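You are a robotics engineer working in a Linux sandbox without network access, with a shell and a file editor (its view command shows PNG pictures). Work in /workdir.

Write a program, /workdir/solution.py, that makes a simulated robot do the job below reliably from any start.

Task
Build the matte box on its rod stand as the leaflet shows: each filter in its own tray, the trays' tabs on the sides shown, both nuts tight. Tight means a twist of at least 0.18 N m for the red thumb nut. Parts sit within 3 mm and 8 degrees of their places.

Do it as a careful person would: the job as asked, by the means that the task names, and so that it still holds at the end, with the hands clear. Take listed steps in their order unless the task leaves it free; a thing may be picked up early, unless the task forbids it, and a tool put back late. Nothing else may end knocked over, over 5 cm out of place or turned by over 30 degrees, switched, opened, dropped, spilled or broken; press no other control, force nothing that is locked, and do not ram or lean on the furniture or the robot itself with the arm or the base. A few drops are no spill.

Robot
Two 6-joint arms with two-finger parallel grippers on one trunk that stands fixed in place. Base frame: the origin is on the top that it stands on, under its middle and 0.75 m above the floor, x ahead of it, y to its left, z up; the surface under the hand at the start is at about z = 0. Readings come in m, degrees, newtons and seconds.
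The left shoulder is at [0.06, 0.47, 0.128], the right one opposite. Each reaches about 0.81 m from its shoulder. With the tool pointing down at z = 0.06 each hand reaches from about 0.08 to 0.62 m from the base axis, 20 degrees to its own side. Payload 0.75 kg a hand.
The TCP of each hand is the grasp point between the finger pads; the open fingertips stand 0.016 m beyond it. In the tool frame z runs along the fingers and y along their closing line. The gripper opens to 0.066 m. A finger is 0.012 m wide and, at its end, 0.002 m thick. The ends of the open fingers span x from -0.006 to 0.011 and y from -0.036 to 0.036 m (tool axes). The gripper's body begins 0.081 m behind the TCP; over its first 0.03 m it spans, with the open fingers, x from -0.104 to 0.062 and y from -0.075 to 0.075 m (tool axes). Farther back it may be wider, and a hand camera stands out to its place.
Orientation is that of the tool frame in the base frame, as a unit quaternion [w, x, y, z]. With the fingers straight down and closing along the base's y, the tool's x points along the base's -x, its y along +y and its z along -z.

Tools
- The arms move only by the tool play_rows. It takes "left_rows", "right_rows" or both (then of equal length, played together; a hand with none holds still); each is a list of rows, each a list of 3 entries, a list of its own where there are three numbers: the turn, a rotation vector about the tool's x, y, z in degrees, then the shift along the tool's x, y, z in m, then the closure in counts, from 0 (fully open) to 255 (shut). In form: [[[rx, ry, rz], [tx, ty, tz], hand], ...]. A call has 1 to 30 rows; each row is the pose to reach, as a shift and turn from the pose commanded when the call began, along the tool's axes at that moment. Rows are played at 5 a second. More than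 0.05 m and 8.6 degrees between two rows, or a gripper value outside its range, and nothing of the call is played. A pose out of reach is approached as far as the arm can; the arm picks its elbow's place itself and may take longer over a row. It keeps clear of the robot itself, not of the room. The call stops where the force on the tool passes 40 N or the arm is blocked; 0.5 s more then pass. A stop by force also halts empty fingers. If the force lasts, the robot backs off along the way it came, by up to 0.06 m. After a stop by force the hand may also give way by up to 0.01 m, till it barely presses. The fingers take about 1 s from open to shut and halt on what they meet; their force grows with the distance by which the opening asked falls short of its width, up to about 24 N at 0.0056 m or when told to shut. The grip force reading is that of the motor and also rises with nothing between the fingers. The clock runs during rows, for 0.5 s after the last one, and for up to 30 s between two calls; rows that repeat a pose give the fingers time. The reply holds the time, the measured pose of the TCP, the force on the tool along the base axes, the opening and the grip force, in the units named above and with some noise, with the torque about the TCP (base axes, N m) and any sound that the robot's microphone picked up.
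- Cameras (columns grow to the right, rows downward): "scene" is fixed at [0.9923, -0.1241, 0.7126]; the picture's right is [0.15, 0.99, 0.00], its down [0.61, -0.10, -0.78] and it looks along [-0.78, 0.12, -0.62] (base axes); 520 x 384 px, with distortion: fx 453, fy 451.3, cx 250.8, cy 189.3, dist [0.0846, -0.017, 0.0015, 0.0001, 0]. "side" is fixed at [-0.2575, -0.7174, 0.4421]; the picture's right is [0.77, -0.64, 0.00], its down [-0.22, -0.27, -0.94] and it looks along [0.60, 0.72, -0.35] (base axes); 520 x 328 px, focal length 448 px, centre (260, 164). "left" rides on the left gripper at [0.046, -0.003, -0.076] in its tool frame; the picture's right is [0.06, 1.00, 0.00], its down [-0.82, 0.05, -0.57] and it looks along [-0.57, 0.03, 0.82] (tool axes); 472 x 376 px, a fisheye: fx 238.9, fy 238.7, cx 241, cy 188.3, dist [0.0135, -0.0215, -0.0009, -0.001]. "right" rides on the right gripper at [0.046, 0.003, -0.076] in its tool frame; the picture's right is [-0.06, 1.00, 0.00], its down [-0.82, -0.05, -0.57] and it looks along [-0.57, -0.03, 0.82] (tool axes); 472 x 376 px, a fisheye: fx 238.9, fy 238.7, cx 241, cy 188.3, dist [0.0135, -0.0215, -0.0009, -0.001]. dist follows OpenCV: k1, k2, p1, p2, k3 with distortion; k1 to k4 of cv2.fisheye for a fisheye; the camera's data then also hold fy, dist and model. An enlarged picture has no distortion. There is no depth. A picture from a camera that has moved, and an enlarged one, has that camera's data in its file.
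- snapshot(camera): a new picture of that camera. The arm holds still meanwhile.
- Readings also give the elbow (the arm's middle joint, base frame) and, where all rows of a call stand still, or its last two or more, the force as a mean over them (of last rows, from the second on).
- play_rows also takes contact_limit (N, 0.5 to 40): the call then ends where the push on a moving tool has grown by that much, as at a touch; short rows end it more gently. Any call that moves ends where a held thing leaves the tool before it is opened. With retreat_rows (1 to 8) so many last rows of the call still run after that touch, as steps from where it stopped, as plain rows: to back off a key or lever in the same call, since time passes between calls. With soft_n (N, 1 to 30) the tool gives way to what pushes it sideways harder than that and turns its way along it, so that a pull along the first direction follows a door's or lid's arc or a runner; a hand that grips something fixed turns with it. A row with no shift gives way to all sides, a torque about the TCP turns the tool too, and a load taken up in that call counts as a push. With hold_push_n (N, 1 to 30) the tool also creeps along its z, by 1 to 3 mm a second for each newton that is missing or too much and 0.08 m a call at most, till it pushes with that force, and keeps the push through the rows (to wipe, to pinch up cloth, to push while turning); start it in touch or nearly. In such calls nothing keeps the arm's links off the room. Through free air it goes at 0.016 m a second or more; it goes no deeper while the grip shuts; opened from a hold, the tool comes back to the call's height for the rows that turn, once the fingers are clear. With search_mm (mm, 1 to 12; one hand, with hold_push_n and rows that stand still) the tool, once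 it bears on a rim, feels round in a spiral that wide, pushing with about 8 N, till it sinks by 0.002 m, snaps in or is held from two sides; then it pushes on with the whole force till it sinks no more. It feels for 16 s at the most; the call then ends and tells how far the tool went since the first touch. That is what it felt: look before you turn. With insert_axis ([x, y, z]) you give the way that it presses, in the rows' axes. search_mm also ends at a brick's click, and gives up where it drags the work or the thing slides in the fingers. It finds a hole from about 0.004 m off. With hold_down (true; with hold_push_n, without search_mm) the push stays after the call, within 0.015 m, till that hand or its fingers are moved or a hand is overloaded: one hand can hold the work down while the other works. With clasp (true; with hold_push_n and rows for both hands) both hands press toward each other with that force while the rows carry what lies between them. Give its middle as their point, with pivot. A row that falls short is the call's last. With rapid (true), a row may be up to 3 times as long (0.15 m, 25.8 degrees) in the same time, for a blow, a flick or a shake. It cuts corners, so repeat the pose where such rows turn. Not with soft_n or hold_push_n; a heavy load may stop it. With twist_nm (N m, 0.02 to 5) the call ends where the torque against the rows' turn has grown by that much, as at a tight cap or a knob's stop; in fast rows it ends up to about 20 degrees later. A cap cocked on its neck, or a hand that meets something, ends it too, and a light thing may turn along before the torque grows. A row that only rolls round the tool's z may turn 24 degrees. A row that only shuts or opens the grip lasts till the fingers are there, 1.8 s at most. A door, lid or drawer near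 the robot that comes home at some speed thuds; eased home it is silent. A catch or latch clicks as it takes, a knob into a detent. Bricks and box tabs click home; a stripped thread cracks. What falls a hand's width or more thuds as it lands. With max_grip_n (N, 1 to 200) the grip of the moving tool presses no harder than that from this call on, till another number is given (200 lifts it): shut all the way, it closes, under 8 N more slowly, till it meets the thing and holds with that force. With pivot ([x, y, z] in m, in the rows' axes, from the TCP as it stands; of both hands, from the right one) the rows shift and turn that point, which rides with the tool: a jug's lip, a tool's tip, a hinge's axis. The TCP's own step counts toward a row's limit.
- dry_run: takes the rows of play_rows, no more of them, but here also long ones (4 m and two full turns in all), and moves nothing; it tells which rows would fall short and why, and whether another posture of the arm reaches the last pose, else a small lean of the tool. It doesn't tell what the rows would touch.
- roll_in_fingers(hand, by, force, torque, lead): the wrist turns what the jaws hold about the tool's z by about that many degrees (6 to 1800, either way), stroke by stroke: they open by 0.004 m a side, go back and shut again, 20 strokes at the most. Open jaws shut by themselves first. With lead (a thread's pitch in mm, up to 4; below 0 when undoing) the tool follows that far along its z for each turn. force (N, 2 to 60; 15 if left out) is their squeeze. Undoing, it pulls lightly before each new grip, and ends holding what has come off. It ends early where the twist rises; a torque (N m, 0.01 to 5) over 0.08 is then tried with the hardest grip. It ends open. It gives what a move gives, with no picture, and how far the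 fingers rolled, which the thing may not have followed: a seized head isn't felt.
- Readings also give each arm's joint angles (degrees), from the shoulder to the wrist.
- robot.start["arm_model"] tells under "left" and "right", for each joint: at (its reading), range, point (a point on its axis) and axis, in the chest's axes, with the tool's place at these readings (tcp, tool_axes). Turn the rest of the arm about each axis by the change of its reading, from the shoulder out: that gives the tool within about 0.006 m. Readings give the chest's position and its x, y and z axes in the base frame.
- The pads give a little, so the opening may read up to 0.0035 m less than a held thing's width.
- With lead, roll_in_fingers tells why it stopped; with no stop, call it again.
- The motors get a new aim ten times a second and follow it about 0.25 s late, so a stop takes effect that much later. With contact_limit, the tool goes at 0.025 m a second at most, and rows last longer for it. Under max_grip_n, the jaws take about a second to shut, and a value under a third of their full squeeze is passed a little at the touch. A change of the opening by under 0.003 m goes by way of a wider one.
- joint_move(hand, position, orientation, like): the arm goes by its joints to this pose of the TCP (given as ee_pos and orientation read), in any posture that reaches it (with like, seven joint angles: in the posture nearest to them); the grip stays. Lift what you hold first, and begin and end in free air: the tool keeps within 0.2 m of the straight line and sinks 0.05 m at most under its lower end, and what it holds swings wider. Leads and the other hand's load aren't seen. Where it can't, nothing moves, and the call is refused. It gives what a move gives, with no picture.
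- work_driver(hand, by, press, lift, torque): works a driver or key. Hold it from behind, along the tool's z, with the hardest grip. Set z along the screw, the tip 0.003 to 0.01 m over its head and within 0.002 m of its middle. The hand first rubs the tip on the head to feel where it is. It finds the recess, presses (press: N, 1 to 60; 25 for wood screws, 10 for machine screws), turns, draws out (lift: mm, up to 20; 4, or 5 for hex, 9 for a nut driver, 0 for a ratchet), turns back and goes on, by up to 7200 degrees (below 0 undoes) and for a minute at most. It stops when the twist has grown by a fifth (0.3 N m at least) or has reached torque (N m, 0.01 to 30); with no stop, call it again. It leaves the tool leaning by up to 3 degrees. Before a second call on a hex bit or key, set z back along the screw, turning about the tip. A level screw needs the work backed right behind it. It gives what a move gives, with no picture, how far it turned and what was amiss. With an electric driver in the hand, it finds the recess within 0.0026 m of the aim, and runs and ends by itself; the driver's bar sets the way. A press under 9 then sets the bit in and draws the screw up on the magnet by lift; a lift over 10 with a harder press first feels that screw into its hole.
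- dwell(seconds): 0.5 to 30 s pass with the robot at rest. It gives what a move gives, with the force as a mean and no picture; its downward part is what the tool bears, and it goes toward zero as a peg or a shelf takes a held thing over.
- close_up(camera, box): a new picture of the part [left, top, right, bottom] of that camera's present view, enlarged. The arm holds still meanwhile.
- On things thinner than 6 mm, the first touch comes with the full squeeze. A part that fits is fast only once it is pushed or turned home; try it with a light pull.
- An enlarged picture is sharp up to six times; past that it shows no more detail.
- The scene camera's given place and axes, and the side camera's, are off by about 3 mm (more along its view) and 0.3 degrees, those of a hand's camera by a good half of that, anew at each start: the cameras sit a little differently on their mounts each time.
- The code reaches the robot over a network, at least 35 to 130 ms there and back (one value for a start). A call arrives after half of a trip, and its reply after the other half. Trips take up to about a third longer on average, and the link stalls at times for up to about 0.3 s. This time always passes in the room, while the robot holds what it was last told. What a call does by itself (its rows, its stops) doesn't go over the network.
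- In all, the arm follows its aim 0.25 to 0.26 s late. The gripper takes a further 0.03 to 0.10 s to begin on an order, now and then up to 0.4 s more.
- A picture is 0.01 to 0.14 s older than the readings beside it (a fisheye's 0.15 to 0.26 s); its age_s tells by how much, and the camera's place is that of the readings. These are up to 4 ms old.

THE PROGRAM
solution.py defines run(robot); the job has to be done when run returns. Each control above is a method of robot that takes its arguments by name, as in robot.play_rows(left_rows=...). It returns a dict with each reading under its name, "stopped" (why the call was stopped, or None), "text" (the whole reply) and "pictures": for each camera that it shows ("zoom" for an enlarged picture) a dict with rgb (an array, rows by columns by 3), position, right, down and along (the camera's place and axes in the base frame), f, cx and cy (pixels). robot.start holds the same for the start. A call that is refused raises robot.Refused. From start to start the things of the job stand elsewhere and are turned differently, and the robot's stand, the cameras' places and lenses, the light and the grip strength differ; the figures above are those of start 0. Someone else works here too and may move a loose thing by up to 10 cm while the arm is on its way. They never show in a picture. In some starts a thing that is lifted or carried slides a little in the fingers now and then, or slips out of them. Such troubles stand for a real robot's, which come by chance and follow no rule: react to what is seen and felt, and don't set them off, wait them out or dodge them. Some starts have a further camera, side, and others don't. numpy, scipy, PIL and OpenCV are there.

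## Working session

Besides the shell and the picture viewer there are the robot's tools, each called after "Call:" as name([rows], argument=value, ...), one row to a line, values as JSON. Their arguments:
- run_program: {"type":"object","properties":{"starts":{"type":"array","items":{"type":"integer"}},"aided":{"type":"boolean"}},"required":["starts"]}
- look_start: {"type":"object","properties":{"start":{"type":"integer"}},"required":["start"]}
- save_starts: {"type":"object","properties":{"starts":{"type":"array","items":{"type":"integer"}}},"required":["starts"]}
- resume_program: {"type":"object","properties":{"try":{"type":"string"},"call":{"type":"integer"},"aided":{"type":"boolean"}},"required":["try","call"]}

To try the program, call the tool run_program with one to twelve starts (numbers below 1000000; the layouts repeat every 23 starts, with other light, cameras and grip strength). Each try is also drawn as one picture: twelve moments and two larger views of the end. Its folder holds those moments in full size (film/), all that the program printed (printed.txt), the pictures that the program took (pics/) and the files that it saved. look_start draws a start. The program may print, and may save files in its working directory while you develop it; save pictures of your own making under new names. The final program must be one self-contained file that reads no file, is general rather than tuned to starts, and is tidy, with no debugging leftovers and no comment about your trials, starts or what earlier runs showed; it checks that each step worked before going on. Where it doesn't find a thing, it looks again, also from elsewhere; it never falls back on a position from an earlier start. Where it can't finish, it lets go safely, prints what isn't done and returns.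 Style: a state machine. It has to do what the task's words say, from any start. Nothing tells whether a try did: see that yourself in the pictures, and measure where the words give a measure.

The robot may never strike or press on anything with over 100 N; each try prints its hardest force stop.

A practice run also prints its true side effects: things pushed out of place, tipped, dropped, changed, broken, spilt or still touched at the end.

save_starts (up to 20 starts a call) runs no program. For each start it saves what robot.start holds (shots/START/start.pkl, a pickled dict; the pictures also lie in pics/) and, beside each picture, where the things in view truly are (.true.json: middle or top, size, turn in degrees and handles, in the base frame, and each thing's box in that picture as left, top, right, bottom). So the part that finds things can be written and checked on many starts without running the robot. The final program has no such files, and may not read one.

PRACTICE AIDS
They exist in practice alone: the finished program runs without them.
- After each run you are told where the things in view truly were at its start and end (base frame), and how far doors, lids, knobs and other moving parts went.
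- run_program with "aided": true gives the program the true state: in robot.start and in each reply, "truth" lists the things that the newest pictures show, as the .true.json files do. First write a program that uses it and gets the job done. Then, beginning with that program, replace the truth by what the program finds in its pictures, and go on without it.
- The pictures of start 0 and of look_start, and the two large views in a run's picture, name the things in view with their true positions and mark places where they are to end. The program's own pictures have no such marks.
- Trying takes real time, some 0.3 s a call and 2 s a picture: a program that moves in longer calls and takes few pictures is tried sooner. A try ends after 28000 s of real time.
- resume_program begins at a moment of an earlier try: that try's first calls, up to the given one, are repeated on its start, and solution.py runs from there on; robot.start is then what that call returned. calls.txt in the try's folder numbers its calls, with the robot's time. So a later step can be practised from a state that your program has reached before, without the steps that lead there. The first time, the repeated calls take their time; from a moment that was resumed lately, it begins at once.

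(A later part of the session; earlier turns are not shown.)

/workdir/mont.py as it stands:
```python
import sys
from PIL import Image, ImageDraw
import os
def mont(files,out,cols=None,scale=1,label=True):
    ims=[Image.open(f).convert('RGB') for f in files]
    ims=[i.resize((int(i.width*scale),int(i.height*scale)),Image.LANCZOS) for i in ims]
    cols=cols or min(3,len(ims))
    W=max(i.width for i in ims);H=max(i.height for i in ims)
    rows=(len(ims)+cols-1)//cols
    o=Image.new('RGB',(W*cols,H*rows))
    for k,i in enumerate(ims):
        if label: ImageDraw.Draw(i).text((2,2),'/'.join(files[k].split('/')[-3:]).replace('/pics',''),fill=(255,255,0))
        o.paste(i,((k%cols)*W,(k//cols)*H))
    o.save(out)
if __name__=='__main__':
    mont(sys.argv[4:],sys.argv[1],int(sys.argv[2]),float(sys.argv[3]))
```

```bash
cd /workdir && cat src/e_kin.py src/f_arm.py src/g_world.py
```

```text
# ---------------------------------------------------------------- the arms' geometry

def rot_y(a):
    return np.array([[np.cos(a), 0, np.sin(a)], [0, 1, 0], [-np.sin(a), 0, np.cos(a)]])


def rot_z(a):
    return np.array([[np.cos(a), -np.sin(a), 0], [np.sin(a), np.cos(a), 0], [0, 0, 1]])


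class Kinematics:
    """Six joints (radians): waist, shoulder, elbow, forearm roll, wrist pitch, wrist roll."""

    MOVING = [0, 1, 3, 4, 5, 6]

    def __init__(self, model, chest):
        points = np.array(model["point"]) + chest
        self.shoulder, elbow, wrist = points[1], points[3], points[5]
        self.upper = np.linalg.norm(elbow - self.shoulder)
        self.fore = np.linalg.norm(wrist - elbow)
        self.hand = np.linalg.norm(np.array(model["tcp"]) + chest - wrist)
        side = np.sign(model["axis"][0][2])
        self.signs = np.array([side, 1, 1, side, 1, side])
        self.limits = np.sort(np.array(model["range"])[self.MOVING] * self.signs[:, None], axis=1) * DEG
        at = self.from_reading(model["at"])
        out = (elbow - self.shoulder) @ rot_z(at[0])
        self.crank = np.arctan2(out[0], out[2]) - at[1]

    def from_reading(self, angles):
        return np.array(angles, float)[self.MOVING] * self.signs * DEG

    def frames(self, q):
        """The elbow, the wrist, the joints' axes and the tool's pose."""
        waist = rot_z(q[0])
        forearm = waist @ rot_y(q[1] + q[2])
        rolled = forearm @ rot_z(q[3])
        R = rolled @ rot_y(q[4]) @ rot_z(q[5])
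        elbow = self.shoulder + self.upper * (waist @ rot_y(q[1] + self.crank))[:, 2]
        wrist = elbow + self.fore * forearm[:, 2]
        axes = np.array([UP, waist[:, 1], waist[:, 1], forearm[:, 2], rolled[:, 1], R[:, 2]])
        return elbow, wrist, axes, pose(R, wrist + self.hand * R[:, 2])

    def forward(self, q):
        return self.frames(q)[3]

    def jacobian(self, q):
        """The tool's shift and turn (base axes) for a turn of each joint."""
        elbow, wrist, axes, T = self.frames(q)
        centres = np.array([self.shoulder, self.shoulder, elbow, wrist, wrist, wrist])
        return np.vstack([np.cross(axes, T[:3, 3] - centres).T, axes.T])

    def inverse(self, T, near=None):
        """The joints for a pose, whatever their limits, or None where the arm is too short."""
        x, y, z = T[:3, 3] - self.hand * T[:3, 2] - self.shoulder
        reach2 = x * x + y * y + z * z
        bend = (reach2 - self.upper ** 2 - self.fore ** 2) / (2 * self.upper * self.fore)
        if abs(bend) > 1:
            return None
        bend = np.arccos(bend)
        upper = np.arctan2(np.hypot(x, y), z) - np.arctan2(self.fore * np.sin(bend), self.upper + self.fore * np.cos(bend))
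        waist = np.arctan2(y, x)
        W = (rot_z(waist) @ rot_y(upper + bend)).T @ T[:3, :3]
        q = np.array([waist, upper - self.crank, bend + self.crank, np.arctan2(W[1, 2], W[0, 2]),
                      np.arccos(np.clip(W[2, 2], -1, 1)), np.arctan2(W[2, 1], -W[2, 0])])
        if near is not None:
            q = near + wrap((q - near) / DEG) * DEG
        return q

    def ease(self, q):
        """How far (degrees) a posture is from the joints' limits, the stretched arm and the straight wrist."""
        if q is None:
            return -90.0
        room = np.r_[q - self.limits[:, 0], self.limits[:, 1] - q, (q[2] - self.crank - 14 * DEG) / 2, q[4] - 15 * DEG]
        return room.min() / DEG


# ---------------------------------------------------------------- the arms: where they truly are, and moving them

OPEN = 0.066
FRICTION = np.array([0.22, 0.56, 0.48, 0.25, 0.15, 0.17]) * DEG
JOINT_SPREAD = np.array([2.5, 1.0, 1.5, 4.0, 3.0, 3.0]) * DEG
UNITS = np.r_[[MM] * 3, [DEG] * 3]


def pose_error(A, B):
    """The shift and the turn, along the axes of their common frame, that take pose A to pose B."""
    return np.r_[B[:3, 3] - A[:3, 3], matrix_rotvec(B[:3, :3] @ A[:3, :3].T)]


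def displaced(T, error):
    return pose(rotvec_matrix(error[3:]) @ T[:3, :3], T[:3, 3] + error[:3])


def read_pose(reply, name):
    w, x, y, z = reply[name + "_orientation"]
    return pose(Rotation.from_quat([x, y, z, w]).as_matrix(), reply[name + "_ee_pos"])


class Arm:
    """One arm. Postures are joint angles as read; poses are true ones, in the board's frame."""

    def __init__(self, name, start):
        self.name = name
        self.kin = Kinematics(start["arm_model"][name], np.array(start["chest position"]))
        self.base, self.offsets = np.eye(4), np.zeros(6)
        self.doubt = np.diag(np.r_[[0.0] * 6, JOINT_SPREAD ** 2])
        self.fixes, self.last_fix = [], None
        self.aim, self.bias, self.count, self.adrift = None, np.zeros(6), 0, True
        self.lens = start["pictures"][name]
        self.mount = Link(inv(read_pose(start, name)) @ camera_pose(self.lens))
        self.q = None
        self.update(start)
        self.home = self.q

    def update(self, reply):
        q = self.kin.from_reading(reply[self.name + "_joint angles"])
        J = self.kin.jacobian(q) / np.r_[[0.12 * MM] * 3, [0.07 * DEG] * 3][:, None]
        error = pose_error(self.kin.forward(q), read_pose(reply, self.name)) / np.r_[[0.12 * MM] * 3, [0.07 * DEG] * 3]
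        q = q + np.linalg.solve(J.T @ J + np.eye(6) / (0.05 * DEG) ** 2, J.T @ error)
        self.width, self.squeeze = reply[self.name + "_width"], reply[self.name + "_grip_force"]
        self.now = q
        if self.q is None or np.abs(pose_error(self.kin.forward(self.q), self.kin.forward(q)) / UNITS
                                    / (0.4, 0.4, 0.4, 0.2, 0.2, 0.2)).max() > 1:
            self.renew()

    def renew(self):
        """Begins a new estimate of the tool's pose from the readings."""
        self.q = self.now
        T, J = self.pose_at(self.q), self.sensitivity(self.q)
        fresh = 1 - self.nearness(T) ** 2
        spread = np.sqrt(fresh * (np.diag(J @ self.doubt @ J.T) / UNITS ** 2 + np.r_[[1.5] * 3, [0.35] * 3] ** 2))
        self.spread = spread[:3].max() + 0.6, spread[3:].max() + 0.15
        self.tool = Link(T, self.spread)

    @property
    def T(self):
        return self.pose_at(self.now)

    @property
    def chain(self):
        return [self.tool]

    def model(self, q):
        return self.base @ self.kin.forward(q + self.offsets)

    def sensitivity(self, q):
        """How the tool's pose changes with the base's pose and with the joints' offsets."""
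        J = np.hstack([np.eye(6), np.kron(np.eye(2), self.base[:3, :3]) @ self.kin.jacobian(q + self.offsets)])
        J[:3, 3:6] = np.cross(np.eye(3), self.model(q)[:3, 3] - self.base[:3, 3]).T
        return J

    def nearness(self, T):
        """How much of what the last picture showed of the model's error holds at this pose."""
        if self.last_fix is None:
            return 0.0
        distance, angle = gap(self.last_fix[1], T)
        return np.exp(-0.5 * ((distance / 0.12) ** 2 + (angle / 30) ** 2))

    def local_error(self, T):
        if self.last_fix is None:
            return np.zeros(6)
        q, seen = self.last_fix[:2]
        return self.nearness(T) * pose_error(self.model(q), seen)

    def pose_at(self, q):
        T = self.model(q)
        return displaced(T, self.local_error(T))

    def posture_for(self, T, exact=True):
        """The posture that brings the tool to a pose, or None."""
        q = self.kin.inverse(inv(self.base) @ (displaced(T, -self.local_error(T)) if exact else T))
        return None if q is None else wrap((q - self.offsets) / DEG) * DEG

    def parts(self, q, width):
        """The arm's solids and their poses in a posture."""
        elbow, wrist, axes, T = self.kin.frames(q + self.offsets)
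        T = self.base @ T
        solids = [(FINGERS[s], T @ shift(0, s * width / 2, 0)) for s in SIDES] + [(HAND, T)]
        for shape, a, b in ((FOREARM, elbow, wrist), (UPPER_ARM, self.kin.shoulder, elbow)):
            along = unit(b - a)
            solids.append((shape, self.base @ pose(np.c_[np.cross(axes[1], along), axes[1], along], a)))
        return solids

    def sag(self, q):
        """By how much the joints hang below their aims."""
        elbow, wrist, axes, T = self.kin.frames(q)
        out = np.cross(axes[1], UP)
        hand = T[:3, 3] - 0.1 * T[:3, 2]
        return np.array([0, SAG[0] * ((elbow - self.kin.shoulder) @ out) + SAG[1] * ((hand - self.kin.shoulder) @ out),
                         SAG[2] * ((hand - elbow) @ out), 0, 0, 0]) * DEG


SAG = (1.0, 2.0, 1.8)


def calibrate(arms):
    """Fits the robot's place on the board and the joints' offsets to all poses that pictures have shown."""
    for _ in range(3):
        base = arms[0].base
        H = np.diag(np.r_[np.array([300, 300, 1.5, 0.15, 0.15, 60]) * UNITS, JOINT_SPREAD, JOINT_SPREAD] ** -2.0)
        level = pose_error(base, shift(*base[:2, 3], TABLE) @ turn("z", heading(base)))
        g = H @ np.r_[level, -arms[0].offsets, -arms[1].offsets]
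        for k, arm in enumerate(arms):
            columns = np.r_[0:6, 6 * k + 6:6 * k + 12]
            J = np.hstack([np.zeros((3, 6)), arm.kin.jacobian(arm.home + arm.offsets)[:3]])
            error = (arm.kin.forward(arm.home) - arm.kin.forward(arm.home + arm.offsets))[:3, 3]
            terms = [(J, error, np.eye(3) / (7 * MM) ** 2)]
            terms += [(arm.sensitivity(q), pose_error(arm.model(q), T), weight) for q, T, weight in arm.fixes]
            for J, error, weight in terms:
                weight = weight / (1 + error @ weight @ error / 60)
                H[np.ix_(columns, columns)] += J.T @ weight @ J
                g[columns] += J.T @ weight @ error
        covariance = np.linalg.inv(H)
        step = covariance @ g
        for k, arm in enumerate(arms):
            columns = np.r_[0:6, 6 * k + 6:6 * k + 12]
            arm.base, arm.offsets = displaced(base, step[:6]), arm.offsets + step[columns[6:]]
            arm.doubt = covariance[np.ix_(columns, columns)]


TABLE = -11 * MM


class Driver:
    """Plays joint paths as rows, with the joints' sag and friction made up for."""

    def __init__(self, robot):
        self.robot = robot
        self.arms = self.left, self.right = Arm("left", robot.start), Arm("right", robot.start)
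        self.reply = robot.start

    def call(self, tool, **arguments):
        self.reply = getattr(self.robot, tool)(**arguments)
        for arm in self.arms:
            arm.update(self.reply)
        return self.reply

    def anchor(self, arm):
        """Makes the commanded pose a known one. The hand has to be in free air."""
        arm.aim = np.clip(arm.now - arm.sag(arm.now), *arm.kin.limits.T)
        T = arm.kin.forward(arm.aim)
        x, y, z, w = Rotation.from_matrix(T[:3, :3]).as_quat()
        self.call("joint_move", hand=arm.name, position=T[:3, 3].tolist(), orientation=[w, x, y, z])
        arm.bias = np.zeros(6)
        arm.adrift = False

    def play(self, arm, aims, counts=None, **options):
        """Sends these aims; tells whether all were played."""
        counts = [arm.count] * len(aims) if counts is None else counts
        poses, closures, last = [], [], arm.aim
        for aim, count in zip(aims, counts):
            distance, angle = gap(arm.kin.forward(last), arm.kin.forward(aim))
            n = 1 + int(max(distance / 0.042, angle / 7.5))
            poses += [last + (aim - last) * k / n for k in range(1, n + 1)]
            closures += [int(count)] * n
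            last = aim
        for first in range(0, len(poses), 30):
            back = inv(arm.kin.forward(arm.aim))
            twists = [to_twist(back @ arm.kin.forward(q)) for q in poses[first:first + 30]]
            rows = [[(v[3:] / DEG).tolist(), v[:3].tolist(), c] for v, c in zip(twists, closures[first:first + 30])]
            reply = self.call("play_rows", **{arm.name + "_rows": rows}, **options)
            arm.aim, arm.count = poses[first + len(rows) - 1], rows[-1][2]
            if reply["stopped"]:
                arm.aim, arm.adrift = arm.now - arm.sag(arm.now), True
                return False
        return True

    def follow(self, arm, path, exact=False, rest=True, **options):
        """Moves along a list of postures. With rest, the joints are left without strain at its end."""
        lead, at, aims = np.zeros(6), arm.now.copy(), []
        for q in path:
            moves = np.abs(q - at) > 0.03 * DEG
            lead = np.where(moves, np.sign(q - at) * FRICTION, lead)
            at = np.where(moves, q, at)
            aims.append(q - arm.sag(q) + arm.bias + lead)
        aims += [aims[-1]] * 2 + [aims[-1] - lead] * rest
        aims = np.clip(aims, *arm.kin.limits.T)
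        if exact:
            options["soft_n"] = 30
        done = self.play(arm, list(aims), **options)
        self.lead = lead
        return done

    def settle(self, arm, T, within=(0.5, 0.25), tries=4):
        """Brings the tool, in free air, to a pose close by."""
        for _ in range(tries):
            error = pose_error(arm.T, T) / UNITS
            if np.linalg.norm(error[:3]) < within[0] and np.linalg.norm(error[3:]) < within[1]:
                return True
            goal = arm.posture_for(T)
            if goal is None or not self.follow(arm, [goal], exact=True):
                return False
            arm.bias += np.where(self.lead != 0, 0.8 * (goal - arm.now), 0)
        return False

    def grip(self, arm, width, **options):
        arm.count = int(round(255 * (1 - np.clip(width / OPEN, 0, 1))))
        self.play(arm, [arm.aim] * 3, **options)


# ---------------------------------------------------------------- the world: things, free ways and looks

DOWN = np.diag([-1.0, 1.0, -1.0])


class Thing:
    """A shape that lies on the board or rides on a hand. A firm one is known well enough to steer by."""

    def __init__(self, name, shape, T=None, firm=False):
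        self.name, self.shape, self.firm = name, shape, firm
        self.link, self.holder = None if T is None else Link(T), None

    @property
    def chain(self):
        return ([self.holder.tool] if self.holder else []) + [self.link]

    @property
    def T(self):
        return self.holder.T @ self.link.T if self.holder else self.link.T

    @property
    def middle(self):
        return apply(self.T, self.shape.middle)

    def put(self, T, holder=None):
        self.link, self.holder = Link(inv(holder.T) @ T if holder else T), holder


def on_board(x, y, degrees=-90):
    return shift(x * MM, y * MM, 0) @ turn("z", degrees)


class Obstacles:
    def __init__(self, solids):
        self.shapes = [shape for shape, _ in solids]
        self.backs = [inv(T) for _, T in solids]
        self.middles = np.array([apply(T, shape.middle) for shape, T in solids])
        self.radii = np.array([shape.radius for shape in self.shapes])

    def clearance(self, solids, enough=0.03):
        for shape, T in solids:
            points = apply(T, shape.points)
            over_board = (np.abs(points[:, :2]) < BOARD.high[:2] + 0.01).all(1)
            enough = min(enough, (points[:, 2] - np.where(over_board, 0, TABLE)).min())
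            middle = apply(T, shape.middle)
            for k in np.flatnonzero(np.linalg.norm(self.middles - middle, axis=1) - self.radii < shape.radius + enough):
                other, inside = self.shapes[k], apply(self.backs[k], middle)
                if np.linalg.norm(inside - np.clip(inside, other.low, other.high)) < shape.radius + enough:
                    enough = clearance(shape, other, self.backs[k] @ T, enough)
        return enough


class World(Driver):
    """Knows where things are, keeps the arms clear of them, and looks at them."""

    def __init__(self, robot):
        super().__init__(robot)
        self.board = Thing("board", BOARD, np.eye(4), True)
        self.stand = Thing("rod stand", STAND, on_board(-110, -5), True)
        self.leaflet = Thing("leaflet", LEAFLET, np.eye(4))
        self.blue = Thing("blue tray", TRAY, on_board(-160, 150), True)
        self.yellow = Thing("yellow tray", TRAY, on_board(-160, 208, 90), True)
        self.orange = Thing("orange filter", FILTER, on_board(-160, 262), True)
        self.grey = Thing("grey filter", FILTER, on_board(-160, 312), True)
        self.housing, self.hood, self.flag = Thing("housing", HOUSING), Thing("hood", HOOD), Thing("flag", FLAG)
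        self.nuts = [Thing("first nut", NUT), Thing("second nut", NUT)]
        self.racks = {thing: Thing("rack", TRAY_RACK if thing.shape is TRAY else FILTER_RACK, thing.T, True)
                      for thing in (self.blue, self.yellow, self.orange, self.grey)}
        self.everything = [self.board, self.stand, self.leaflet, self.blue, self.yellow, self.orange, self.grey,
                           self.housing, self.hood, self.flag, *self.nuts, *self.racks.values(),
                           Thing("flag holder", FLAG_HOLDER, on_board(10, -233)),
                           Thing("flag rest", FLAG_REST, on_board(10, -290))]

    @property
    def things(self):
        return [thing for thing in self.everything if thing.link is not None]

    def other(self, arm):
        return self.right if arm is self.left else self.left

    # ---- free ways

    def obstacles(self, arm, without=(), alone=False):
        other = self.other(arm)
        solids = [(t.shape, t.T) for t in self.things
                  if t is not self.board and t.holder is not arm and t not in without and not (alone and t.holder)]
        solids += [(ARM_BASE, a.base @ shift(*a.kin.shoulder)) for a in self.arms] + [(POLE, arm.base)]
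        return Obstacles(solids + ([] if alone else other.parts(other.now, other.width)))

    def moving(self, arm, q, width=None, load=True):
        """What moves with the hand, but for the upper arm."""
        solids = arm.parts(q, arm.width if width is None else width)[:4]
        return solids + [(t.shape, solids[2][1] @ t.link.T) for t in self.things if load and t.holder is arm]

    def between(self, arm, a, b, step=(0.012, 5)):
        distance, angle = gap(arm.model(a), arm.model(b))
        n = 1 + int(max(distance / step[0], angle / step[1], np.abs(b - a).max() / DEG / step[1]))
        return [a + (b - a) * k / n for k in range(1, n + 1)]

    def route(self, arm, goal, margin=0.025):
        """The corners of a free way from the present posture to another, or None."""
        obstacles, ends = self.obstacles(arm), [arm.now, goal]
        places = np.array([arm.model(q)[:3, 3] for q in ends])
        room = np.array([obstacles.clearance(self.moving(arm, q)) for q in ends]) - 3 * MM

        def free(q):
            need = min(margin, (room + 0.25 * np.linalg.norm(places - arm.model(q)[:3, 3], axis=1)).min())
            return arm.kin.ease(q) > -3 and obstacles.clearance(self.moving(arm, q), need + MM) >= need

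        nodes, known, random = list(ends), {}, np.random.default_rng(1)
        for attempt in range(5):
            while True:
                costs = np.linalg.norm((np.array(nodes)[:, None] - np.array(nodes)) * (1, 1, 1, 0.5, 0.5, 0.2), axis=2) + 0.05
                for (i, j), is_free in known.items():
                    costs[i, j] = costs[j, i] = costs[i, j] if is_free else 0
                before = dijkstra(costs, indices=0, return_predecessors=True)[1]
                if before[1] < 0:
                    break
                way = [1]
                while way[0]:
                    way.insert(0, before[way[0]])
                for i, j in zip(way, way[1:]):
                    if (i, j) not in known:
                        known[i, j] = known[j, i] = all(free(q) for q in random.permutation(self.between(arm, nodes[i], nodes[j])))
                    if not known[i, j]:
                        break
                else:
                    return [nodes[k] for k in way[1:]]
            for _ in range(14):
                q = ends[0] + (ends[1] - ends[0]) * random.choice([0, 0, 1, 1, random.random()])
                T = arm.model(q)
                inward = unit((apply(arm.base, arm.kin.shoulder) - T[:3, 3]) * (1, 1, 0))
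                way = UP * random.uniform(0.03, 0.2) + inward * random.uniform(0, 0.1) + random.normal(0, 0.02 * attempt, 3)
                q = arm.posture_for(shift(*way) @ T, exact=False)
                if q is not None and free(q):
                    nodes.append(q)
        return None

    def travel(self, arm, goal, pace=1.0):
        """Goes to a posture by a free way; tells whether it got there."""
        corners = self.route(arm, goal)
        if corners is None:
            return False
        if arm.aim is None or arm.adrift:
            self.anchor(arm)
        path = [q for a, b in zip([arm.now] + corners, corners) for q in self.between(arm, a, b, (0.035 * pace, 7 * pace))]
        done = self.follow(arm, path)
        return done and gap(arm.T, arm.pose_at(goal))[0] < 0.02

    def slide(self, arm, T, step=0.01, **options):
        """Moves the tool along a straight line."""
        here = arm.T
        distance, angle = gap(here, T)
        n = 1 + int(max(distance / step, angle / 4))
        path = [arm.posture_for(blend(here, T, k / n)) for k in range(1, n + 1)]
        return all(q is not None for q in path) and self.follow(arm, path, exact=True, **options)

    def park(self, arm):
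        """Folds the arm back over its own base."""
        side = np.sign(arm.kin.shoulder[1])
        return self.travel(arm, np.array([-side * 5, -35, 100, 0, 100, -side * 5]) * DEG)

    # ---- looks

    def view_posture(self, arm, point, wishes, seen=None, margin=0.025):
        """The first posture from which the camera sees a point. A wish is (heading, dip, distance, roll)."""
        obstacles, other = self.obstacles(arm), self.other(arm)
        solids = [(t.shape, t.T) for t in self.things if t is not self.board] + other.parts(other.now, other.width)
        best = (0.3, None)
        for azimuth, dip, distance, roll in wishes:
            sight = turn("z", azimuth) @ turn("y", dip)
            R = (sight @ turn("x", roll) @ turn("y", -70))[:3, :3] @ DOWN
            eye = point - distance * sight[:3, 0]
            q = arm.posture_for(pose(R, eye - R @ arm.mount.T[:3, 3]), exact=False)
            if arm.kin.ease(q) < 4:
                continue
            shown = np.ones(1 if seen is None else len(seen), bool)
            for shape, T in solids if seen is not None else ():
                shown &= ~shape.blocks(apply(inv(T), seen), apply(inv(T), eye))
            if shown.mean() > best[0] and obstacles.clearance(self.moving(arm, q)) >= margin:
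                best = (shown.mean(), q)
                if shown.mean() > 0.8:
                    break
        return best[1]

    def bodies(self, fitted):
        bodies = [Body(t.shape, t.chain, t.firm or t in fitted) for t in self.things]
        for arm in self.arms:
            bodies += [Body(shape, [arm.tool, Link(inv(arm.model(arm.q)) @ T)], False) for shape, T in arm.parts(arm.q, arm.width)]
        return bodies

    def picture(self, arm, data, fitted=()):
        picture = Picture(data, [arm.tool, arm.mount], self.bodies(fitted))
        picture.arm, picture.tool = arm, arm.tool
        return picture

    def snapshot(self, arm, fitted=()):
        return self.picture(arm, self.call("snapshot", camera=arm.name)["pictures"][arm.name], fitted)

    def close_up(self, arm, points, fitted=()):
        """An enlarged picture of the region of these points, or None if they lie outside the view."""
        view = Picture(arm.lens, [Link(arm.tool.T), arm.mount])
        uv = view.pixels(points)
        uv = uv[view.inside(uv, 0)]
        if not len(uv):
            return None
        half = np.clip(np.ptp(uv, axis=0).max() / 2 + 6, 38, view.size.min() / 2 - 2)
        u, v = np.clip((uv.min(0) + uv.max(0)) / 2, half + 1, view.size - half - 1)
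        reply = self.call("close_up", camera=arm.name, box=[int(u - half), int(v - half), int(u + half), int(v + half)])
        return self.picture(arm, reply["pictures"]["zoom"], fitted)

    def learn(self, fit):
        """Keeps what a fit tells of the hands' true poses."""
        for arm in self.arms:
            if arm.tool in fit.columns:
                spread = fit.spread(arm.tool)
                if spread[:3].max() < 2.0 and spread[3:].max() < 0.4:
                    k, axes = fit.columns[arm.tool], np.kron(np.eye(2), arm.tool.T[:3, :3])
                    covariance = axes @ fit.covariance[k:k + 6, k:k + 6] @ axes.T + np.diag(np.r_[[1.2] * 3, [0.25] * 3] * UNITS) ** 2
                    arm.last_fix = (arm.q, arm.tool.T, np.linalg.inv(covariance))
                    apart = [fix for fix in arm.fixes if np.abs(fix[0] - arm.q).max() > 4 * DEG]
                    arm.fixes = apart[-30:] + [arm.last_fix]
        calibrate(self.arms)

    def orient(self, arm, fitted=()):
        """Takes a picture and finds the hand's true pose from the firm things in it."""
        picture = self.snapshot(arm, fitted)
        if arm.spread[1] > 0.8:
            reach = min(2.5 * arm.spread[1], 9)
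            aim_camera(picture, arm.tool, reach, np.arange(-int(reach / 3), int(reach / 3) + 1) * 3, 6)
        fit = Fit([picture], (6, 4, 2.5, 1.5, 1) if arm.spread[1] > 0.8 else (3, 2, 1), 7)
        share, count = fit.support()
        picture.sure = share > 0.45 and count > 25
        if picture.sure:
            self.learn(fit)
        else:
            arm.tool.T = arm.tool.expected
        return picture

    def fit_mount(self, arm):
        """Finds how the camera sits on the hand from the fingers in its picture."""
        arm.mount.trust(((1.4, 1.4, 2.5), 0.2))
        picture = Picture(arm.lens, [arm.mount], [Body(FINGERS[s], [Link(shift(0, s * arm.width / 2, 0))]) for s in SIDES])
        marks, maps = marks_of([picture], 3), picture.orientation_maps(4)
        points = np.vstack([apply(inv(arm.mount.T) @ m.body.T, m.points[m.outline]) for m in marks])
        bins = direction_bins(np.vstack([m.project()[1][m.outline] for m in marks]))
        shifts = np.array(list(product(range(-5, 6), range(-5, 6), (-4, 0, 4)))) * MM
        u, v = np.round(picture.lens(points - shifts[:, None])).astype(int).transpose(2, 0, 1)
        arm.mount.T = arm.mount.T @ shift(*shifts[maps[bins, v, u].sum(1).argmax()])
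        Fit([picture], (3, 2, 1, 1), 3)
        arm.mount.trust(None)
```

```bash
cd /workdir && cat dev/v.py dev/cal2.py dev/m1.py dev/base.py; cat tab.py; python3 tab.py | head -80; ls runs shots | head -80
```

```text
import glob,json,pickle,os,sys
for f in sorted(glob.glob('/workdir/src/*.py')): exec(compile(open(f).read(),f,'exec'))
from PIL import Image
np.set_printoptions(precision=3,suppress=True,linewidth=180)
def load(f):
    d=json.load(open(f[:-4]+'.json')); d['rgb']=np.array(Image.open(f).convert('RGB')); return d
def rundir(n): return glob.glob('/workdir/runs/%03d_*'%n)[0]
def pic(n,k): return load(glob.glob(rundir(n)+'/pics/%03d_*.png'%k)[0])
def overlay(p,scale=2,gamma=0.7,spacing=4,label=''):
    im=(255*(p.rgb/255.)**gamma).astype(np.uint8); im=cv2.resize(im,None,fx=scale,fy=scale,interpolation=cv2.INTER_CUBIC)
    for m in marks_of([p],spacing):
        m.scan(4); off,sure=m.match(1.2)
        for (u,v),o,s,ol in zip(m.origin,off,sure,m.outline):
            col=(0,255,0) if abs(o)<1.2 and s>0.25 else (255,0,0) if ol else (255,0,255)
            cv2.circle(im,(int(((u+.5)*scale-.5)*16),int(((v+.5)*scale-.5)*16)),8 if scale<1.5 else 14,col,-1,cv2.LINE_AA,4)
    if label: cv2.putText(im,label,(3,12),cv2.FONT_HERSHEY_SIMPLEX,0.42,(255,255,0),1,cv2.LINE_AA)
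    return im
def sheet(ims,out='/workdir/view/a.png',cols=3):
    W=max(i.shape[1] for i in ims);H=max(i.shape[0] for i in ims); cols=min(cols,len(ims))
    o=np.zeros((H*((len(ims)+cols-1)//cols),W*cols,3),np.uint8)
    for k,i in enumerate(ims): o[(k//cols)*H:(k//cols)*H+i.shape[0],(k%cols)*W:(k%cols)*W+i.shape[1]]=i
    Image.fromarray(o).save(out)
def truth(start):
    seen={}
    for f in glob.glob(f'/workdir/shots/{start%23}/pics/*.true.json'):
        for t in json.load(open(f))['things']: seen[(t['name'],tuple(t['centre']))]=t
    out={}
    for (n,c),t in sorted(seen.items()): out[n if n not in out else n+'2']=t
    return out
def tpose(t): return shift(*t['centre'])@turn('z',t['yaw'])@shift(0,0,-t['size'][2]/2)
exec(open('/workdir/dev/v.py').read())
def calibrate(pics,builder,p,fixed=(),widths=(6,4,3,2,1.5,1,1),sig=2.0,spacing=5,quiet=False):
    """pics: Pictures whose bodies carry .key ; builder(p)-> {key:Shape}"""
    names=[k for k in p if k not in fixed]; p=dict(p); p0=dict(p)
    def put(shapes):
        for q in pics:
            for b in q.bodies:
                if getattr(b,'key',None) in shapes: b.shape=shapes[b.key]
    for width in widths:
        shapes=builder(p); put(shapes)
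        pert=[builder({**p,n:p[n]+0.01}) for n in names]
        def ends(sh,src):
            A=[];B=[]
            for k,i,j,s0,s1 in src:
                if k<0: a,b=np.array(sh.lines[int(i)])*MM
                else: a,b=sh.pieces[int(k)].points[[int(i),int(j)]]
                A.append(a+s0*(b-a));B.append(a+s1*(b-a))
            return np.array(A),np.array(B)
        D={}
        for key,sh in shapes.items():
            if not any(x.drawn for x in sh.pieces): continue
            src=sh.edges['source']; e0=ends(sh,src)
            D[key]=[[(x-y)/0.01 for x,y in zip(ends(s[key],src),e0)] for s in pert]
        links=[l for q in pics for ch in [q.chain]+[b.chain for b in q.bodies if b.fitted] for l in ch if l.weight is not None]
        cols={l:6*k for k,l in enumerate(dict.fromkeys(links))}; n=6*len(cols); N=n+len(names)
        H=np.zeros((N,N)); g=np.zeros(N)
        for l,k in cols.items(): H[k:k+6,k:k+6]=l.weight; g[k:k+6]=l.weight@to_twist(inv(l.T)@l.expected)
        H[n:,n:]=np.eye(len(names))/sig**2; g[n:]=np.array([p0[k]-p[k] for k in names])/sig**2
        for m in marks_of(pics,spacing):
            m.scan(int(3*width)+1); off,sure=m.match(width); J=m.jacobian(cols,N)
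            uv=m.picture.pixels(apply(m.body.T,m.points))
            for k,(dA,dB) in enumerate(D.get(getattr(m.body,'key',None),[])):
                dP=dA[m.index]*(1-m.part[:,None])+dB[m.index]*m.part[:,None]
                if np.abs(dP).max()>0: J[:,n+k]=((m.picture.pixels(apply(m.body.T,m.points+dP*0.01))-uv)*m.normal).sum(1)/0.01
            w=sure*np.where(m.outline,1,.4)/(1+.5*width)**2
            nz=np.flatnonzero(np.abs(J).sum(0)); Jn=J[:,nz]
            H[np.ix_(nz,nz)]+=Jn.T@(w[:,None]*Jn); g[nz]+=Jn.T@(w*off)
        C=np.linalg.inv(H); d=C@g
        for l,k in cols.items(): l.T=l.T@from_twist(d[k:k+6])
        for k,nm in enumerate(names): p[nm]+=d[n+k]
    put(builder(p))
    if not quiet: print(', '.join('%s=%.2f(%.2f)'%(nm,p[nm],C[n+k,n+k]**.5) for k,nm in enumerate(names)))
    return p
def kb(key,shapes,chain,fitted=True):
    b=Body(shapes[key],chain,fitted); b.key=key; return b
def tw(T): return to_twist(T)/np.r_[[MM]*3,[DEG]*3]
def rpose(r,h):
    q=r[h+'_orientation']; return pose(Rotation.from_quat([q[1],q[2],q[3],q[0]]).as_matrix(),r[h+'_ee_pos'])
exec(open('/workdir/dev/cal2.py').read()); exec(open('/workdir/dev/models0.py').read())
P0['stand'].update(L=210,W=100,hb=12,cx0=-74,cx1=32,cw=96,cz0=19,cz1=41.7,sx=-50.3,ss=56,sr=3,sh=61,ex0=-105,ex1=-86,ew=89.5,ez=41,rz=30,rr=7.5,rx1=55.3,rs=60,bev=2)
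P0['housing'].update(ft=6,fw=92,bx0=8.7,bx1=13.6,wt=4.8,rd=7,r3a=25.1,r3b=27.6,r2a=39,r2b=41.5,r1a=46.5,hx=-32,hs=56,hr=3.5,oz=59,orad=40,fl=6)
P0['tray'].update(pw=5,lip=4.7,lt=2.3,tw=27,ty=51,tz=102,bh=5.4)
P0['board'].update(rl=124,rw=21.4,rh=20,rt=5,fl=112,fw=15.4,fh=20,ft=5)
P0['hood'].update(ft=3.6,fw=112,fh=100,w0=92,zt0=98,zt1=108,sx0=-7.8,sx1=11.4,slx=2.25,slw=33,ow=87)
PF=dict(tz=16,tx0=-0.7,tx1=9.2,ti=-0.76,to=0.3, zm=-30,mx0=-16.2,mx1=18.3,mi=3.25,mo=20.4, zb=-62,bx0=-32,bx1=22,bi=5,bo=27, cx=19,cz=-52,cr=13)
def fingers(p):
    g=type('o',(),p); out={}
    for s,k in((1,'fp'),(-1,'fm')):
        r=lambda z,x0,x1,i,o:[(x0,s*i,z),(x1,s*i,z),(x1,s*o,z),(x0,s*o,z)]
        A,B,C=r(g.tz,g.tx0,g.tx1,g.ti,g.to),r(g.zm,g.mx0,g.mx1,g.mi,g.mo),r(g.zb,g.bx0,g.bx1,g.bi,g.bo)
        out[k]=Shape([Piece(A,B),Piece(B,C,drawn=False),rod(g.cx,g.cz,g.cr,'y',s*g.bi,s*g.bo,12,drawn=False),box(-32,22,s*5,s*27,-81,-62,drawn=False)])
    return out
FS=fingers(PF)
def fb(w,pre=[],fitted=True): return [kb('fp',FS,pre+[Link(shift(0,w/2,0))],fitted),kb('fm',FS,pre+[Link(shift(0,-w/2,0))],fitted)]
def mount(c,M0,w=0.066):
    l=Link(M0,((1.4,1.4,2.5),0.17)); p=Picture(c,[l],fb(w))
    m=marks_of([p],3); maps=p.orientation_maps(4); best=(-9,None); T0=l.expected
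    bins=[direction_bins(x.project()[1]) for x in m]
    for dx in range(-5,6,1):
      for dy in range(-5,6,1):
        for dz in(-4,0,4):
            T=T0@shift(dx*MM,dy*MM,dz*MM); sc=0
            for x,b in zip(m,bins):
                uv=(p.lens(apply(inv(T)@x.body.T,x.points))+.5).astype(int); sc+=(maps[b,uv[:,1],uv[:,0]]*x.outline).sum()
            if sc>best[0]: best=(sc,T)
    l.T=best[1]; Fit([p],widths=(3,2,1,1),spacing=3); return l.T
PB=dict(bx=260,by=340,lx0=65,lx1=165,lz=262,ly=210,lt=3)
def boardshape(p):
    g=type('o',(),p)
    return Shape([box(-g.bx,g.bx,-g.by,g.by,-11,0),prism([(g.lx0,0),(g.lx0+g.lt,0),(g.lx1+g.lt,g.lz),(g.lx1,g.lz)],'y',-g.ly,g.ly)])
SH=dict(stand=stand(P0['stand']),trays=trays({**P0['tray'],**P0['board']}),board=boardshape(PB),housing=housing(P0['housing']),hood=hood(P0['hood']))
def world(s):
    t=truth(s); b=t['matte box kit board']['centre']; B=Link(shift(b[0],b[1],0.011))
    return [kb('board',SH,[B]),kb('trays',SH,[B]),kb('stand',SH,[B,Link(shift(-.110,-.005,0)@turn('z',-90))]),
            kb('housing',SH,[Link(tpose(t['filter housing']))],False),kb('hood',SH,[Link(tpose(t['lens hood']))],False)]
import numpy as np, pickle, cv2, time
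from scipy.spatial.transform import Rotation as Rot
def q2R(q): return Rot.from_quat([q[1],q[2],q[3],q[0]]).as_matrix()
def R2q(R):
    q=Rot.from_matrix(R).as_quat(); return [float(q[3]),float(q[0]),float(q[1]),float(q[2])]
DOWN=np.diag([-1.,1,-1])
def Rz(a): return Rot.from_euler('z',a,degrees=True).as_matrix()
def Ry(a): return Rot.from_euler('y',a,degrees=True).as_matrix()
def Rx(a): return Rot.from_euler('x',a,degrees=True).as_matrix()
def proj(c,P):
    d=np.array(P)-c['position']; v=np.array([d@c['right'],d@c['down'],d@c['along']])
    if c.get('model')=='fisheye':
        r=np.hypot(v[0],v[1]); th=np.arctan2(r,v[2]); k=c['dist']
        td=th*(1+k[0]*th**2+k[1]*th**4+k[2]*th**6+k[3]*th**8)
        return np.array([c['cx']+c['f']*td*v[0]/r,c['cy']+c['fy']*td*v[1]/r])
    x=v[:2]/v[2]
    if c.get('model')=='radial':
        r2=x@x; x=x*(1+c['dist'][0]*r2+c['dist'][1]*r2*r2)
    return np.array([c['cx']+c['f']*x[0],c['cy']+c.get('fy',c['f'])*x[1]])
def log(*a):
    with open('log.txt','a') as f: print(*a,file=f)
class Dev:
    def __init__(s,robot):
        s.r=robot; st=robot.start; s.last=st
        s.cmd={h:(np.array(st[h+'_ee_pos']),q2R(st[h+'_orientation'])) for h in('left','right')}
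        s.g={'left':0,'right':0}
    def move(s,h,p,R,g=None,**kw):
        if g is not None: s.g[h]=g
        p0,R0=s.cmd[h]
        rv=Rot.from_matrix(R0.T@R).as_rotvec(degrees=True); t=R0.T@(np.array(p)-p0)
        n=int(max(np.linalg.norm(rv)/7.5,np.linalg.norm(t)/0.035,1))+1
        rows=[[list(map(float,rv*k/n)),list(map(float,t*k/n)),s.g[h]] for k in range(1,n+1)]
        rows+= [rows[-1]]*2
        r=s.r.play_rows(**{h+'_rows':rows},**kw); s.last=r
        s.cmd[h]=(np.array(p),R)
        e=np.array(r[h+'_ee_pos'])-p
        if np.linalg.norm(e)>0.015 or r['stopped']: s.cmd[h]=(np.array(r[h+'_ee_pos']),q2R(r[h+'_orientation']))
        log('move',h,np.round(p,3),'err',np.round(e*1000,1),np.round(Rot.from_matrix(q2R(r[h+'_orientation'])@R.T).as_rotvec(degrees=True),1),r['stopped'],r[h+'_joint angles'])
        return r
    def viewpose(s,T,az,el,dist):
        # camera axis aimed at T; az: heading of view; el: depression angle
        R=Rz(az)@Ry(-(90-el-34.8))@DOWN
        al=R@np.array([-0.57,0,0.82]); al/=np.linalg.norm(al)
        cam=np.array(T)-al*dist
        return cam-R@np.array([0.046,0,-0.076]),R
    def look(s,h,T,az,el,dist,boxes=(80,)):
        p,R=s.viewpose(T,az,el,dist); s.move(h,p,R)
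        c=s.r.snapshot(camera=h)['pictures'][h]; s.c=c
        for b in boxes:
            s.zoom(h,c,T,b)
        return c
    def zoom(s,h,c,T,b):
        u=proj(c,T); H,W=c['rgb'].shape[:2]; b=min(b,H-2); u=np.clip(u,b/2,[W-b/2,H-b/2])
        return s.r.close_up(camera=h,box=[int(u[0]-b/2),int(u[1]-b/2),int(u[0]+b/2),int(u[1]+b/2)])['pictures']['zoom']
import json,glob,sys
from collections import defaultdict
T=defaultdict(list)
for i in range(25):
    seen={}
    for f in glob.glob(f'shots/{i}/pics/*.true.json'):
        for t in json.load(open(f))['things']:
            seen[(t['name'],tuple(t['centre']))]=t
    for (n,c),t in sorted(seen.items()):
        T[n].append((i,t))
for n,l in T.items():
    print(n)
    for i,t in l: print('  ',i,t['centre'],t['size'],t['yaw'],t['tilt'],t['foot_top_z'],{k:v for k,v in t.items() if k not in('name','centre','size','yaw','tilt','foot_top_z','box')} or '')
blue filter tray
   0 [0.256, 0.08, 0.076] [0.01, 0.134, 0.13] -90.0 0 [0.011, 0.141] 
   1 [0.256, 0.08, 0.076] [0.01, 0.134, 0.13] -90.0 0 [0.011, 0.141] 
   2 [0.306, 0.03, 0.076] [0.01, 0.134, 0.13] -90.0 0 [0.011, 0.141] 
   3 [0.206, 0.13, 0.076] [0.01, 0.134, 0.13] -90.0 0 [0.011, 0.141] 
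   4 [0.306, 0.03, 0.076] [0.01, 0.134, 0.13] -90.0 0 [0.011, 0.141] 
   5 [0.206, 0.08, 0.076] [0.01, 0.134, 0.13] -90.0 0 [0.011, 0.141] 
   6 [0.256, 0.08, 0.076] [0.01, 0.134, 0.13] -90.0 0 [0.011, 0.141] 
   7 [0.206, 0.13, 0.076] [0.01, 0.134, 0.13] -90.0 0 [0.011, 0.141] 
   8 [0.306, 0.03, 0.076] [0.01, 0.134, 0.13] -90.0 0 [0.011, 0.141] 
   9 [0.306, 0.03, 0.076] [0.01, 0.134, 0.13] -90.0 0 [0.011, 0.141] 
   10 [0.256, 0.08, 0.076] [0.01, 0.134, 0.13] -90.0 0 [0.011, 0.141] 
   11 [0.256, 0.08, 0.076] [0.01, 0.134, 0.13] -90.0 0 [0.011, 0.141] 
   12 [0.206, 0.08, 0.076] [0.01, 0.134, 0.13] -90.0 0 [0.011, 0.141] 
   13 [0.256, 0.08, 0.076] [0.01, 0.134, 0.13] -90.0 0 [0.011, 0.141] 
   14 [0.306, 0.03, 0.076] [0.01, 0.134, 0.13] -90.0 0 [0.011, 0.141] 
   15 [0.256, 0.08, 0.076] [0.01, 0.134, 0.13] -90.0 0 [0.011, 0.141] 
   16 [0.306, 0.08, 0.076] [0.01, 0.134, 0.13] -90.0 0 [0.011, 0.141] 
   17 [0.256, 0.08, 0.076] [0.01, 0.134, 0.13] -90.0 0 [0.011, 0.141] 
   18 [0.256, 0.08, 0.076] [0.01, 0.134, 0.13] -90.0 0 [0.011, 0.141] 
   19 [0.256, 0.08, 0.076] [0.01, 0.134, 0.13] -90.0 0 [0.011, 0.141] 
   20 [0.206, 0.08, 0.076] [0.01, 0.134, 0.13] -90.0 0 [0.011, 0.141] 
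   21 [0.256, 0.08, 0.076] [0.01, 0.134, 0.13] -90.0 0 [0.011, 0.141] 
   22 [0.206, 0.08, 0.076] [0.01, 0.134, 0.13] -90.0 0 [0.011, 0.141] 
   23 [0.256, 0.08, 0.076] [0.01, 0.134, 0.13] -90.0 0 [0.011, 0.141] 
   24 [0.256, 0.08, 0.076] [0.01, 0.134, 0.13] -90.0 0 [0.011, 0.141] 
filter housing
   0 [0.484, 0.279, 0.064] [0.098, 0.124, 0.106] -92.0 0 [0.011, 0.117] 
   1 [0.431, 0.291, 0.062] [0.098, 0.124, 0.106] 137.0 7 [0.0, 0.124] 
   2 [0.456, 0.271, 0.059] [0.098, 0.124, 0.106] -81.0 6 [0.0, 0.118] 
   3 [0.429, 0.28, 0.064] [0.098, 0.124, 0.106] -80.0 0 [0.011, 0.117] 
   4 [0.458, 0.196, 0.064] [0.098, 0.124, 0.106] 72.0 0 [0.011, 0.117] 
   5 [0.381, 0.252, 0.064] [0.098, 0.124, 0.106] 124.0 0 [0.011, 0.117] 
   6 [0.446, 0.27, 0.064] [0.098, 0.124, 0.106] -13.0 0 [0.011, 0.117] 
   7 [0.338, 0.185, 0.064] [0.098, 0.124, 0.106] 0.0 0 [0.011, 0.117] 
   8 [0.488, 0.173, 0.064] [0.098, 0.124, 0.106] 108.0 0 [0.011, 0.117] 
   9 [0.484, 0.214, 0.064] [0.098, 0.124, 0.106] -29.0 0 [0.011, 0.117] 
   10 [0.378, 0.267, 0.064] [0.098, 0.124, 0.106] -83.0 0 [0.011, 0.117] 
   11 [0.432, 0.232, 0.064] [0.098, 0.124, 0.106] -170.0 0 [0.011, 0.117] 
   12 [0.447, 0.235, 0.064] [0.098, 0.124, 0.106] -62.0 0 [0.011, 0.117] 
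   13 [0.423, 0.247, 0.064] [0.098, 0.124, 0.106] 73.0 0 [0.011, 0.117] 
   14 [0.482, 0.25, 0.061] [0.098, 0.124, 0.106] -157.0 7 [-0.002, 0.123] 
   15 [0.491, 0.268, 0.064] [0.098, 0.124, 0.106] -178.0 0 [0.011, 0.117] 
   16 [0.473, 0.276, 0.064] [0.098, 0.124, 0.106] -131.0 0 [0.011, 0.117] 
   17 [0.387, 0.274, 0.064] [0.098, 0.124, 0.106] -17.0 0 [0.011, 0.117] 
   18 [0.48, 0.272, 0.064] [0.098, 0.124, 0.106] -99.0 0 [0.011, 0.117] 
   19 [0.411, 0.268, 0.065] [0.098, 0.124, 0.106] 119.0 10 [0.0, 0.13] 
   20 [0.429, 0.25, 0.064] [0.098, 0.124, 0.106] 144.0 0 [0.011, 0.117] 
   21 [0.453, 0.247, 0.064] [0.098, 0.124, 0.106] 62.0 0 [0.011, 0.117] 
   22 [0.479, 0.234, 0.064] [0.098, 0.124, 0.106] 166.0 0 [0.011, 0.117] 
   23 [0.484, 0.279, 0.064] [0.098, 0.124, 0.106] -92.0 0 [0.011, 0.117] 
   24 [0.431, 0.291, 0.062] [0.098, 0.124, 0.106] 137.0 7 [0.0, 0.124] 
grey square filter
   0 [0.245, 0.242, 0.061] [0.004, 0.1, 0.1] -90.0 0 [0.011, 0.111] 
   1 [0.245, 0.242, 0.061] [0.004, 0.1, 0.1] -90.0 0 [0.011, 0.111] 
   2 [0.295, 0.192, 0.061] [0.004, 0.1, 0.1] -90.0 0 [0.011, 0.111] 
   3 [0.195, 0.292, 0.061] [0.004, 0.1, 0.1] -90.0 0 [0.011, 0.111] 
   4 [0.295, 0.192, 0.061] [0.004, 0.1, 0.1] -90.0 0 [0.011, 0.111] 
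   5 [0.195, 0.242, 0.061] [0.004, 0.1, 0.1] -90.0 0 [0.011, 0.111] 
   6 [0.245, 0.242, 0.061] [0.004, 0.1, 0.1] -90.0 0 [0.011, 0.111] 
   7 [0.195, 0.292, 0.061] [0.004, 0.1, 0.1] -90.0 0 [0.011, 0.111] 
   8 [0.295, 0.192, 0.061] [0.004, 0.1, 0.1] -90.0 0 [0.011, 0.111] 
   9 [0.295, 0.192, 0.061] [0.004, 0.1, 0.1] -90.0 0 [0.011, 0.111] 
   10 [0.245, 0.242, 0.061] [0.004, 0.1, 0.1] -90.0 0 [0.011, 0.111] 
   11 [0.245, 0.242, 0.061] [0.004, 0.1, 0.1] -90.0 0 [0.011, 0.111] 
   12 [0.195, 0.242, 0.061] [0.004, 0.1, 0.1] -90.0 0 [0.011, 0.111] 
   13 [0.245, 0.242, 0.061] [0.004, 0.1, 0.1] -90.0 0 [0.011, 0.111] 
   14 [0.295, 0.192, 0.061] [0.004, 0.1, 0.1] -90.0 0 [0.011, 0.111] 
   15 [0.245, 0.242, 0.061] [0.004, 0.1, 0.1] -90.0 0 [0.011, 0.111] 
   16 [0.295, 0.242, 0.061] [0.004, 0.1, 0.1] -90.0 0 [0.011, 0.111] 
   17 [0.245, 0.242, 0.061] [0.004, 0.1, 0.1] -90.0 0 [0.011, 0.111] 
   18 [0.245, 0.242, 0.061] [0.004, 0.1, 0.1] -90.0 0 [0.011, 0.111] 
   19 [0.245, 0.242, 0.061] [0.004, 0.1, 0.1] -90.0 0 [0.011, 0.111] 
   20 [0.195, 0.242, 0.061] [0.004, 0.1, 0.1] -90.0 0 [0.011, 0.111] 
   21 [0.245, 0.242, 0.061] [0.004, 0.1, 0.1] -90.0 0 [0.011, 0.111] 
   22 [0.195, 0.242, 0.061] [0.004, 0.1, 0.1] -90.0 0 [0.011, 0.111] 
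   23 [0.245, 0.242, 0.061] [0.004, 0.1, 0.1] -90.0 0 [0.011, 0.111] 
   24 [0.245, 0.242, 0.061] [0.004, 0.1, 0.1] -90.0 0 [0.011, 0.111] 
lens hood
   0 [0.156, -0.339, 0.072] [0.064, 0.156, 0.122] -105.0 0 [0.011, 0.133] 
runs:
003_start0
004_start0
005_start0
006_start5
007_start12
008_start1
008_start10
008_start11
008_start13
008_start2
008_start3
008_start4
008_start5
008_start6
008_start7
008_start8
008_start9
009_start3
010_start0
010_start15
010_start19
010_start5
010_start6
010_start7
010_start8
010_start9
011_start0
011_start12
011_start16
012_start0
012_start12
013_start12
014_start12

shots:
0
1
10
11
12
13
14
15
16
17
18
19
2
20
21
22
23
24
25
26
27
28
29
3
30
31
32
33
34
35
36
37
38
39
4
5
6
7
8
9Traceback (most recent call last):
  File "/workdir/tab.py", line 13, in <module>
    for i,t in l: print('  ',i,t['centre'],t['size'],t['yaw'],t['tilt'],t['foot_top_z'],{k:v for k,v in t.items() if k not in('name','centre','size','yaw','tilt','foot_top_z','box')} or '')
                  ~~~~~^^^^^^^^^^^^^^^^^^^^^^^^^^^^^^^^^^^^^^^^^^^^^^^^^^^^^^^^^^^^^^^^^^^^^^^^^^^^^^^^^^^^^^^^^^^^^^^^^^^^^^^^^^^^^^^^^^^^^^^^^^^^^^^^^^^^^^^^^^^^^^^^^^^^^^^^^^^^^^^^^^^^^^
BrokenPipeError: [Errno 32] Broken pipe
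```

View /workdir/start0/pics/000_scene.png

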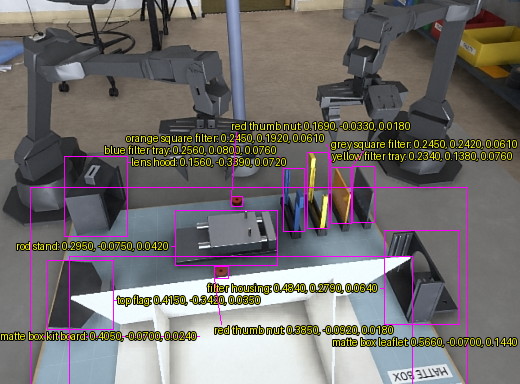

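```bash
cd /workdir && python3 mont.py view/a.png 3 1.0 shots/0/pics/*left.png shots/0/pics/*right.png shots/0/pics/*scene.png shots/5/pics/*left.png shots/5/pics/*right.png shots/5/pics/*scene.png shots/12/pics/*left.png shots/12/pics/*right.png shots/12/pics/*scene.png; ls shots/0 shots/0/pics
```

```text
shots/0:
pics
start.pkl

shots/0/pics:
000_left.json
000_left.png
000_left.true.json
000_right.json
000_right.png
000_right.true.json
000_scene.json
000_scene.png
000_scene.true.json
000_side.json
000_side.png
000_side.true.json
```

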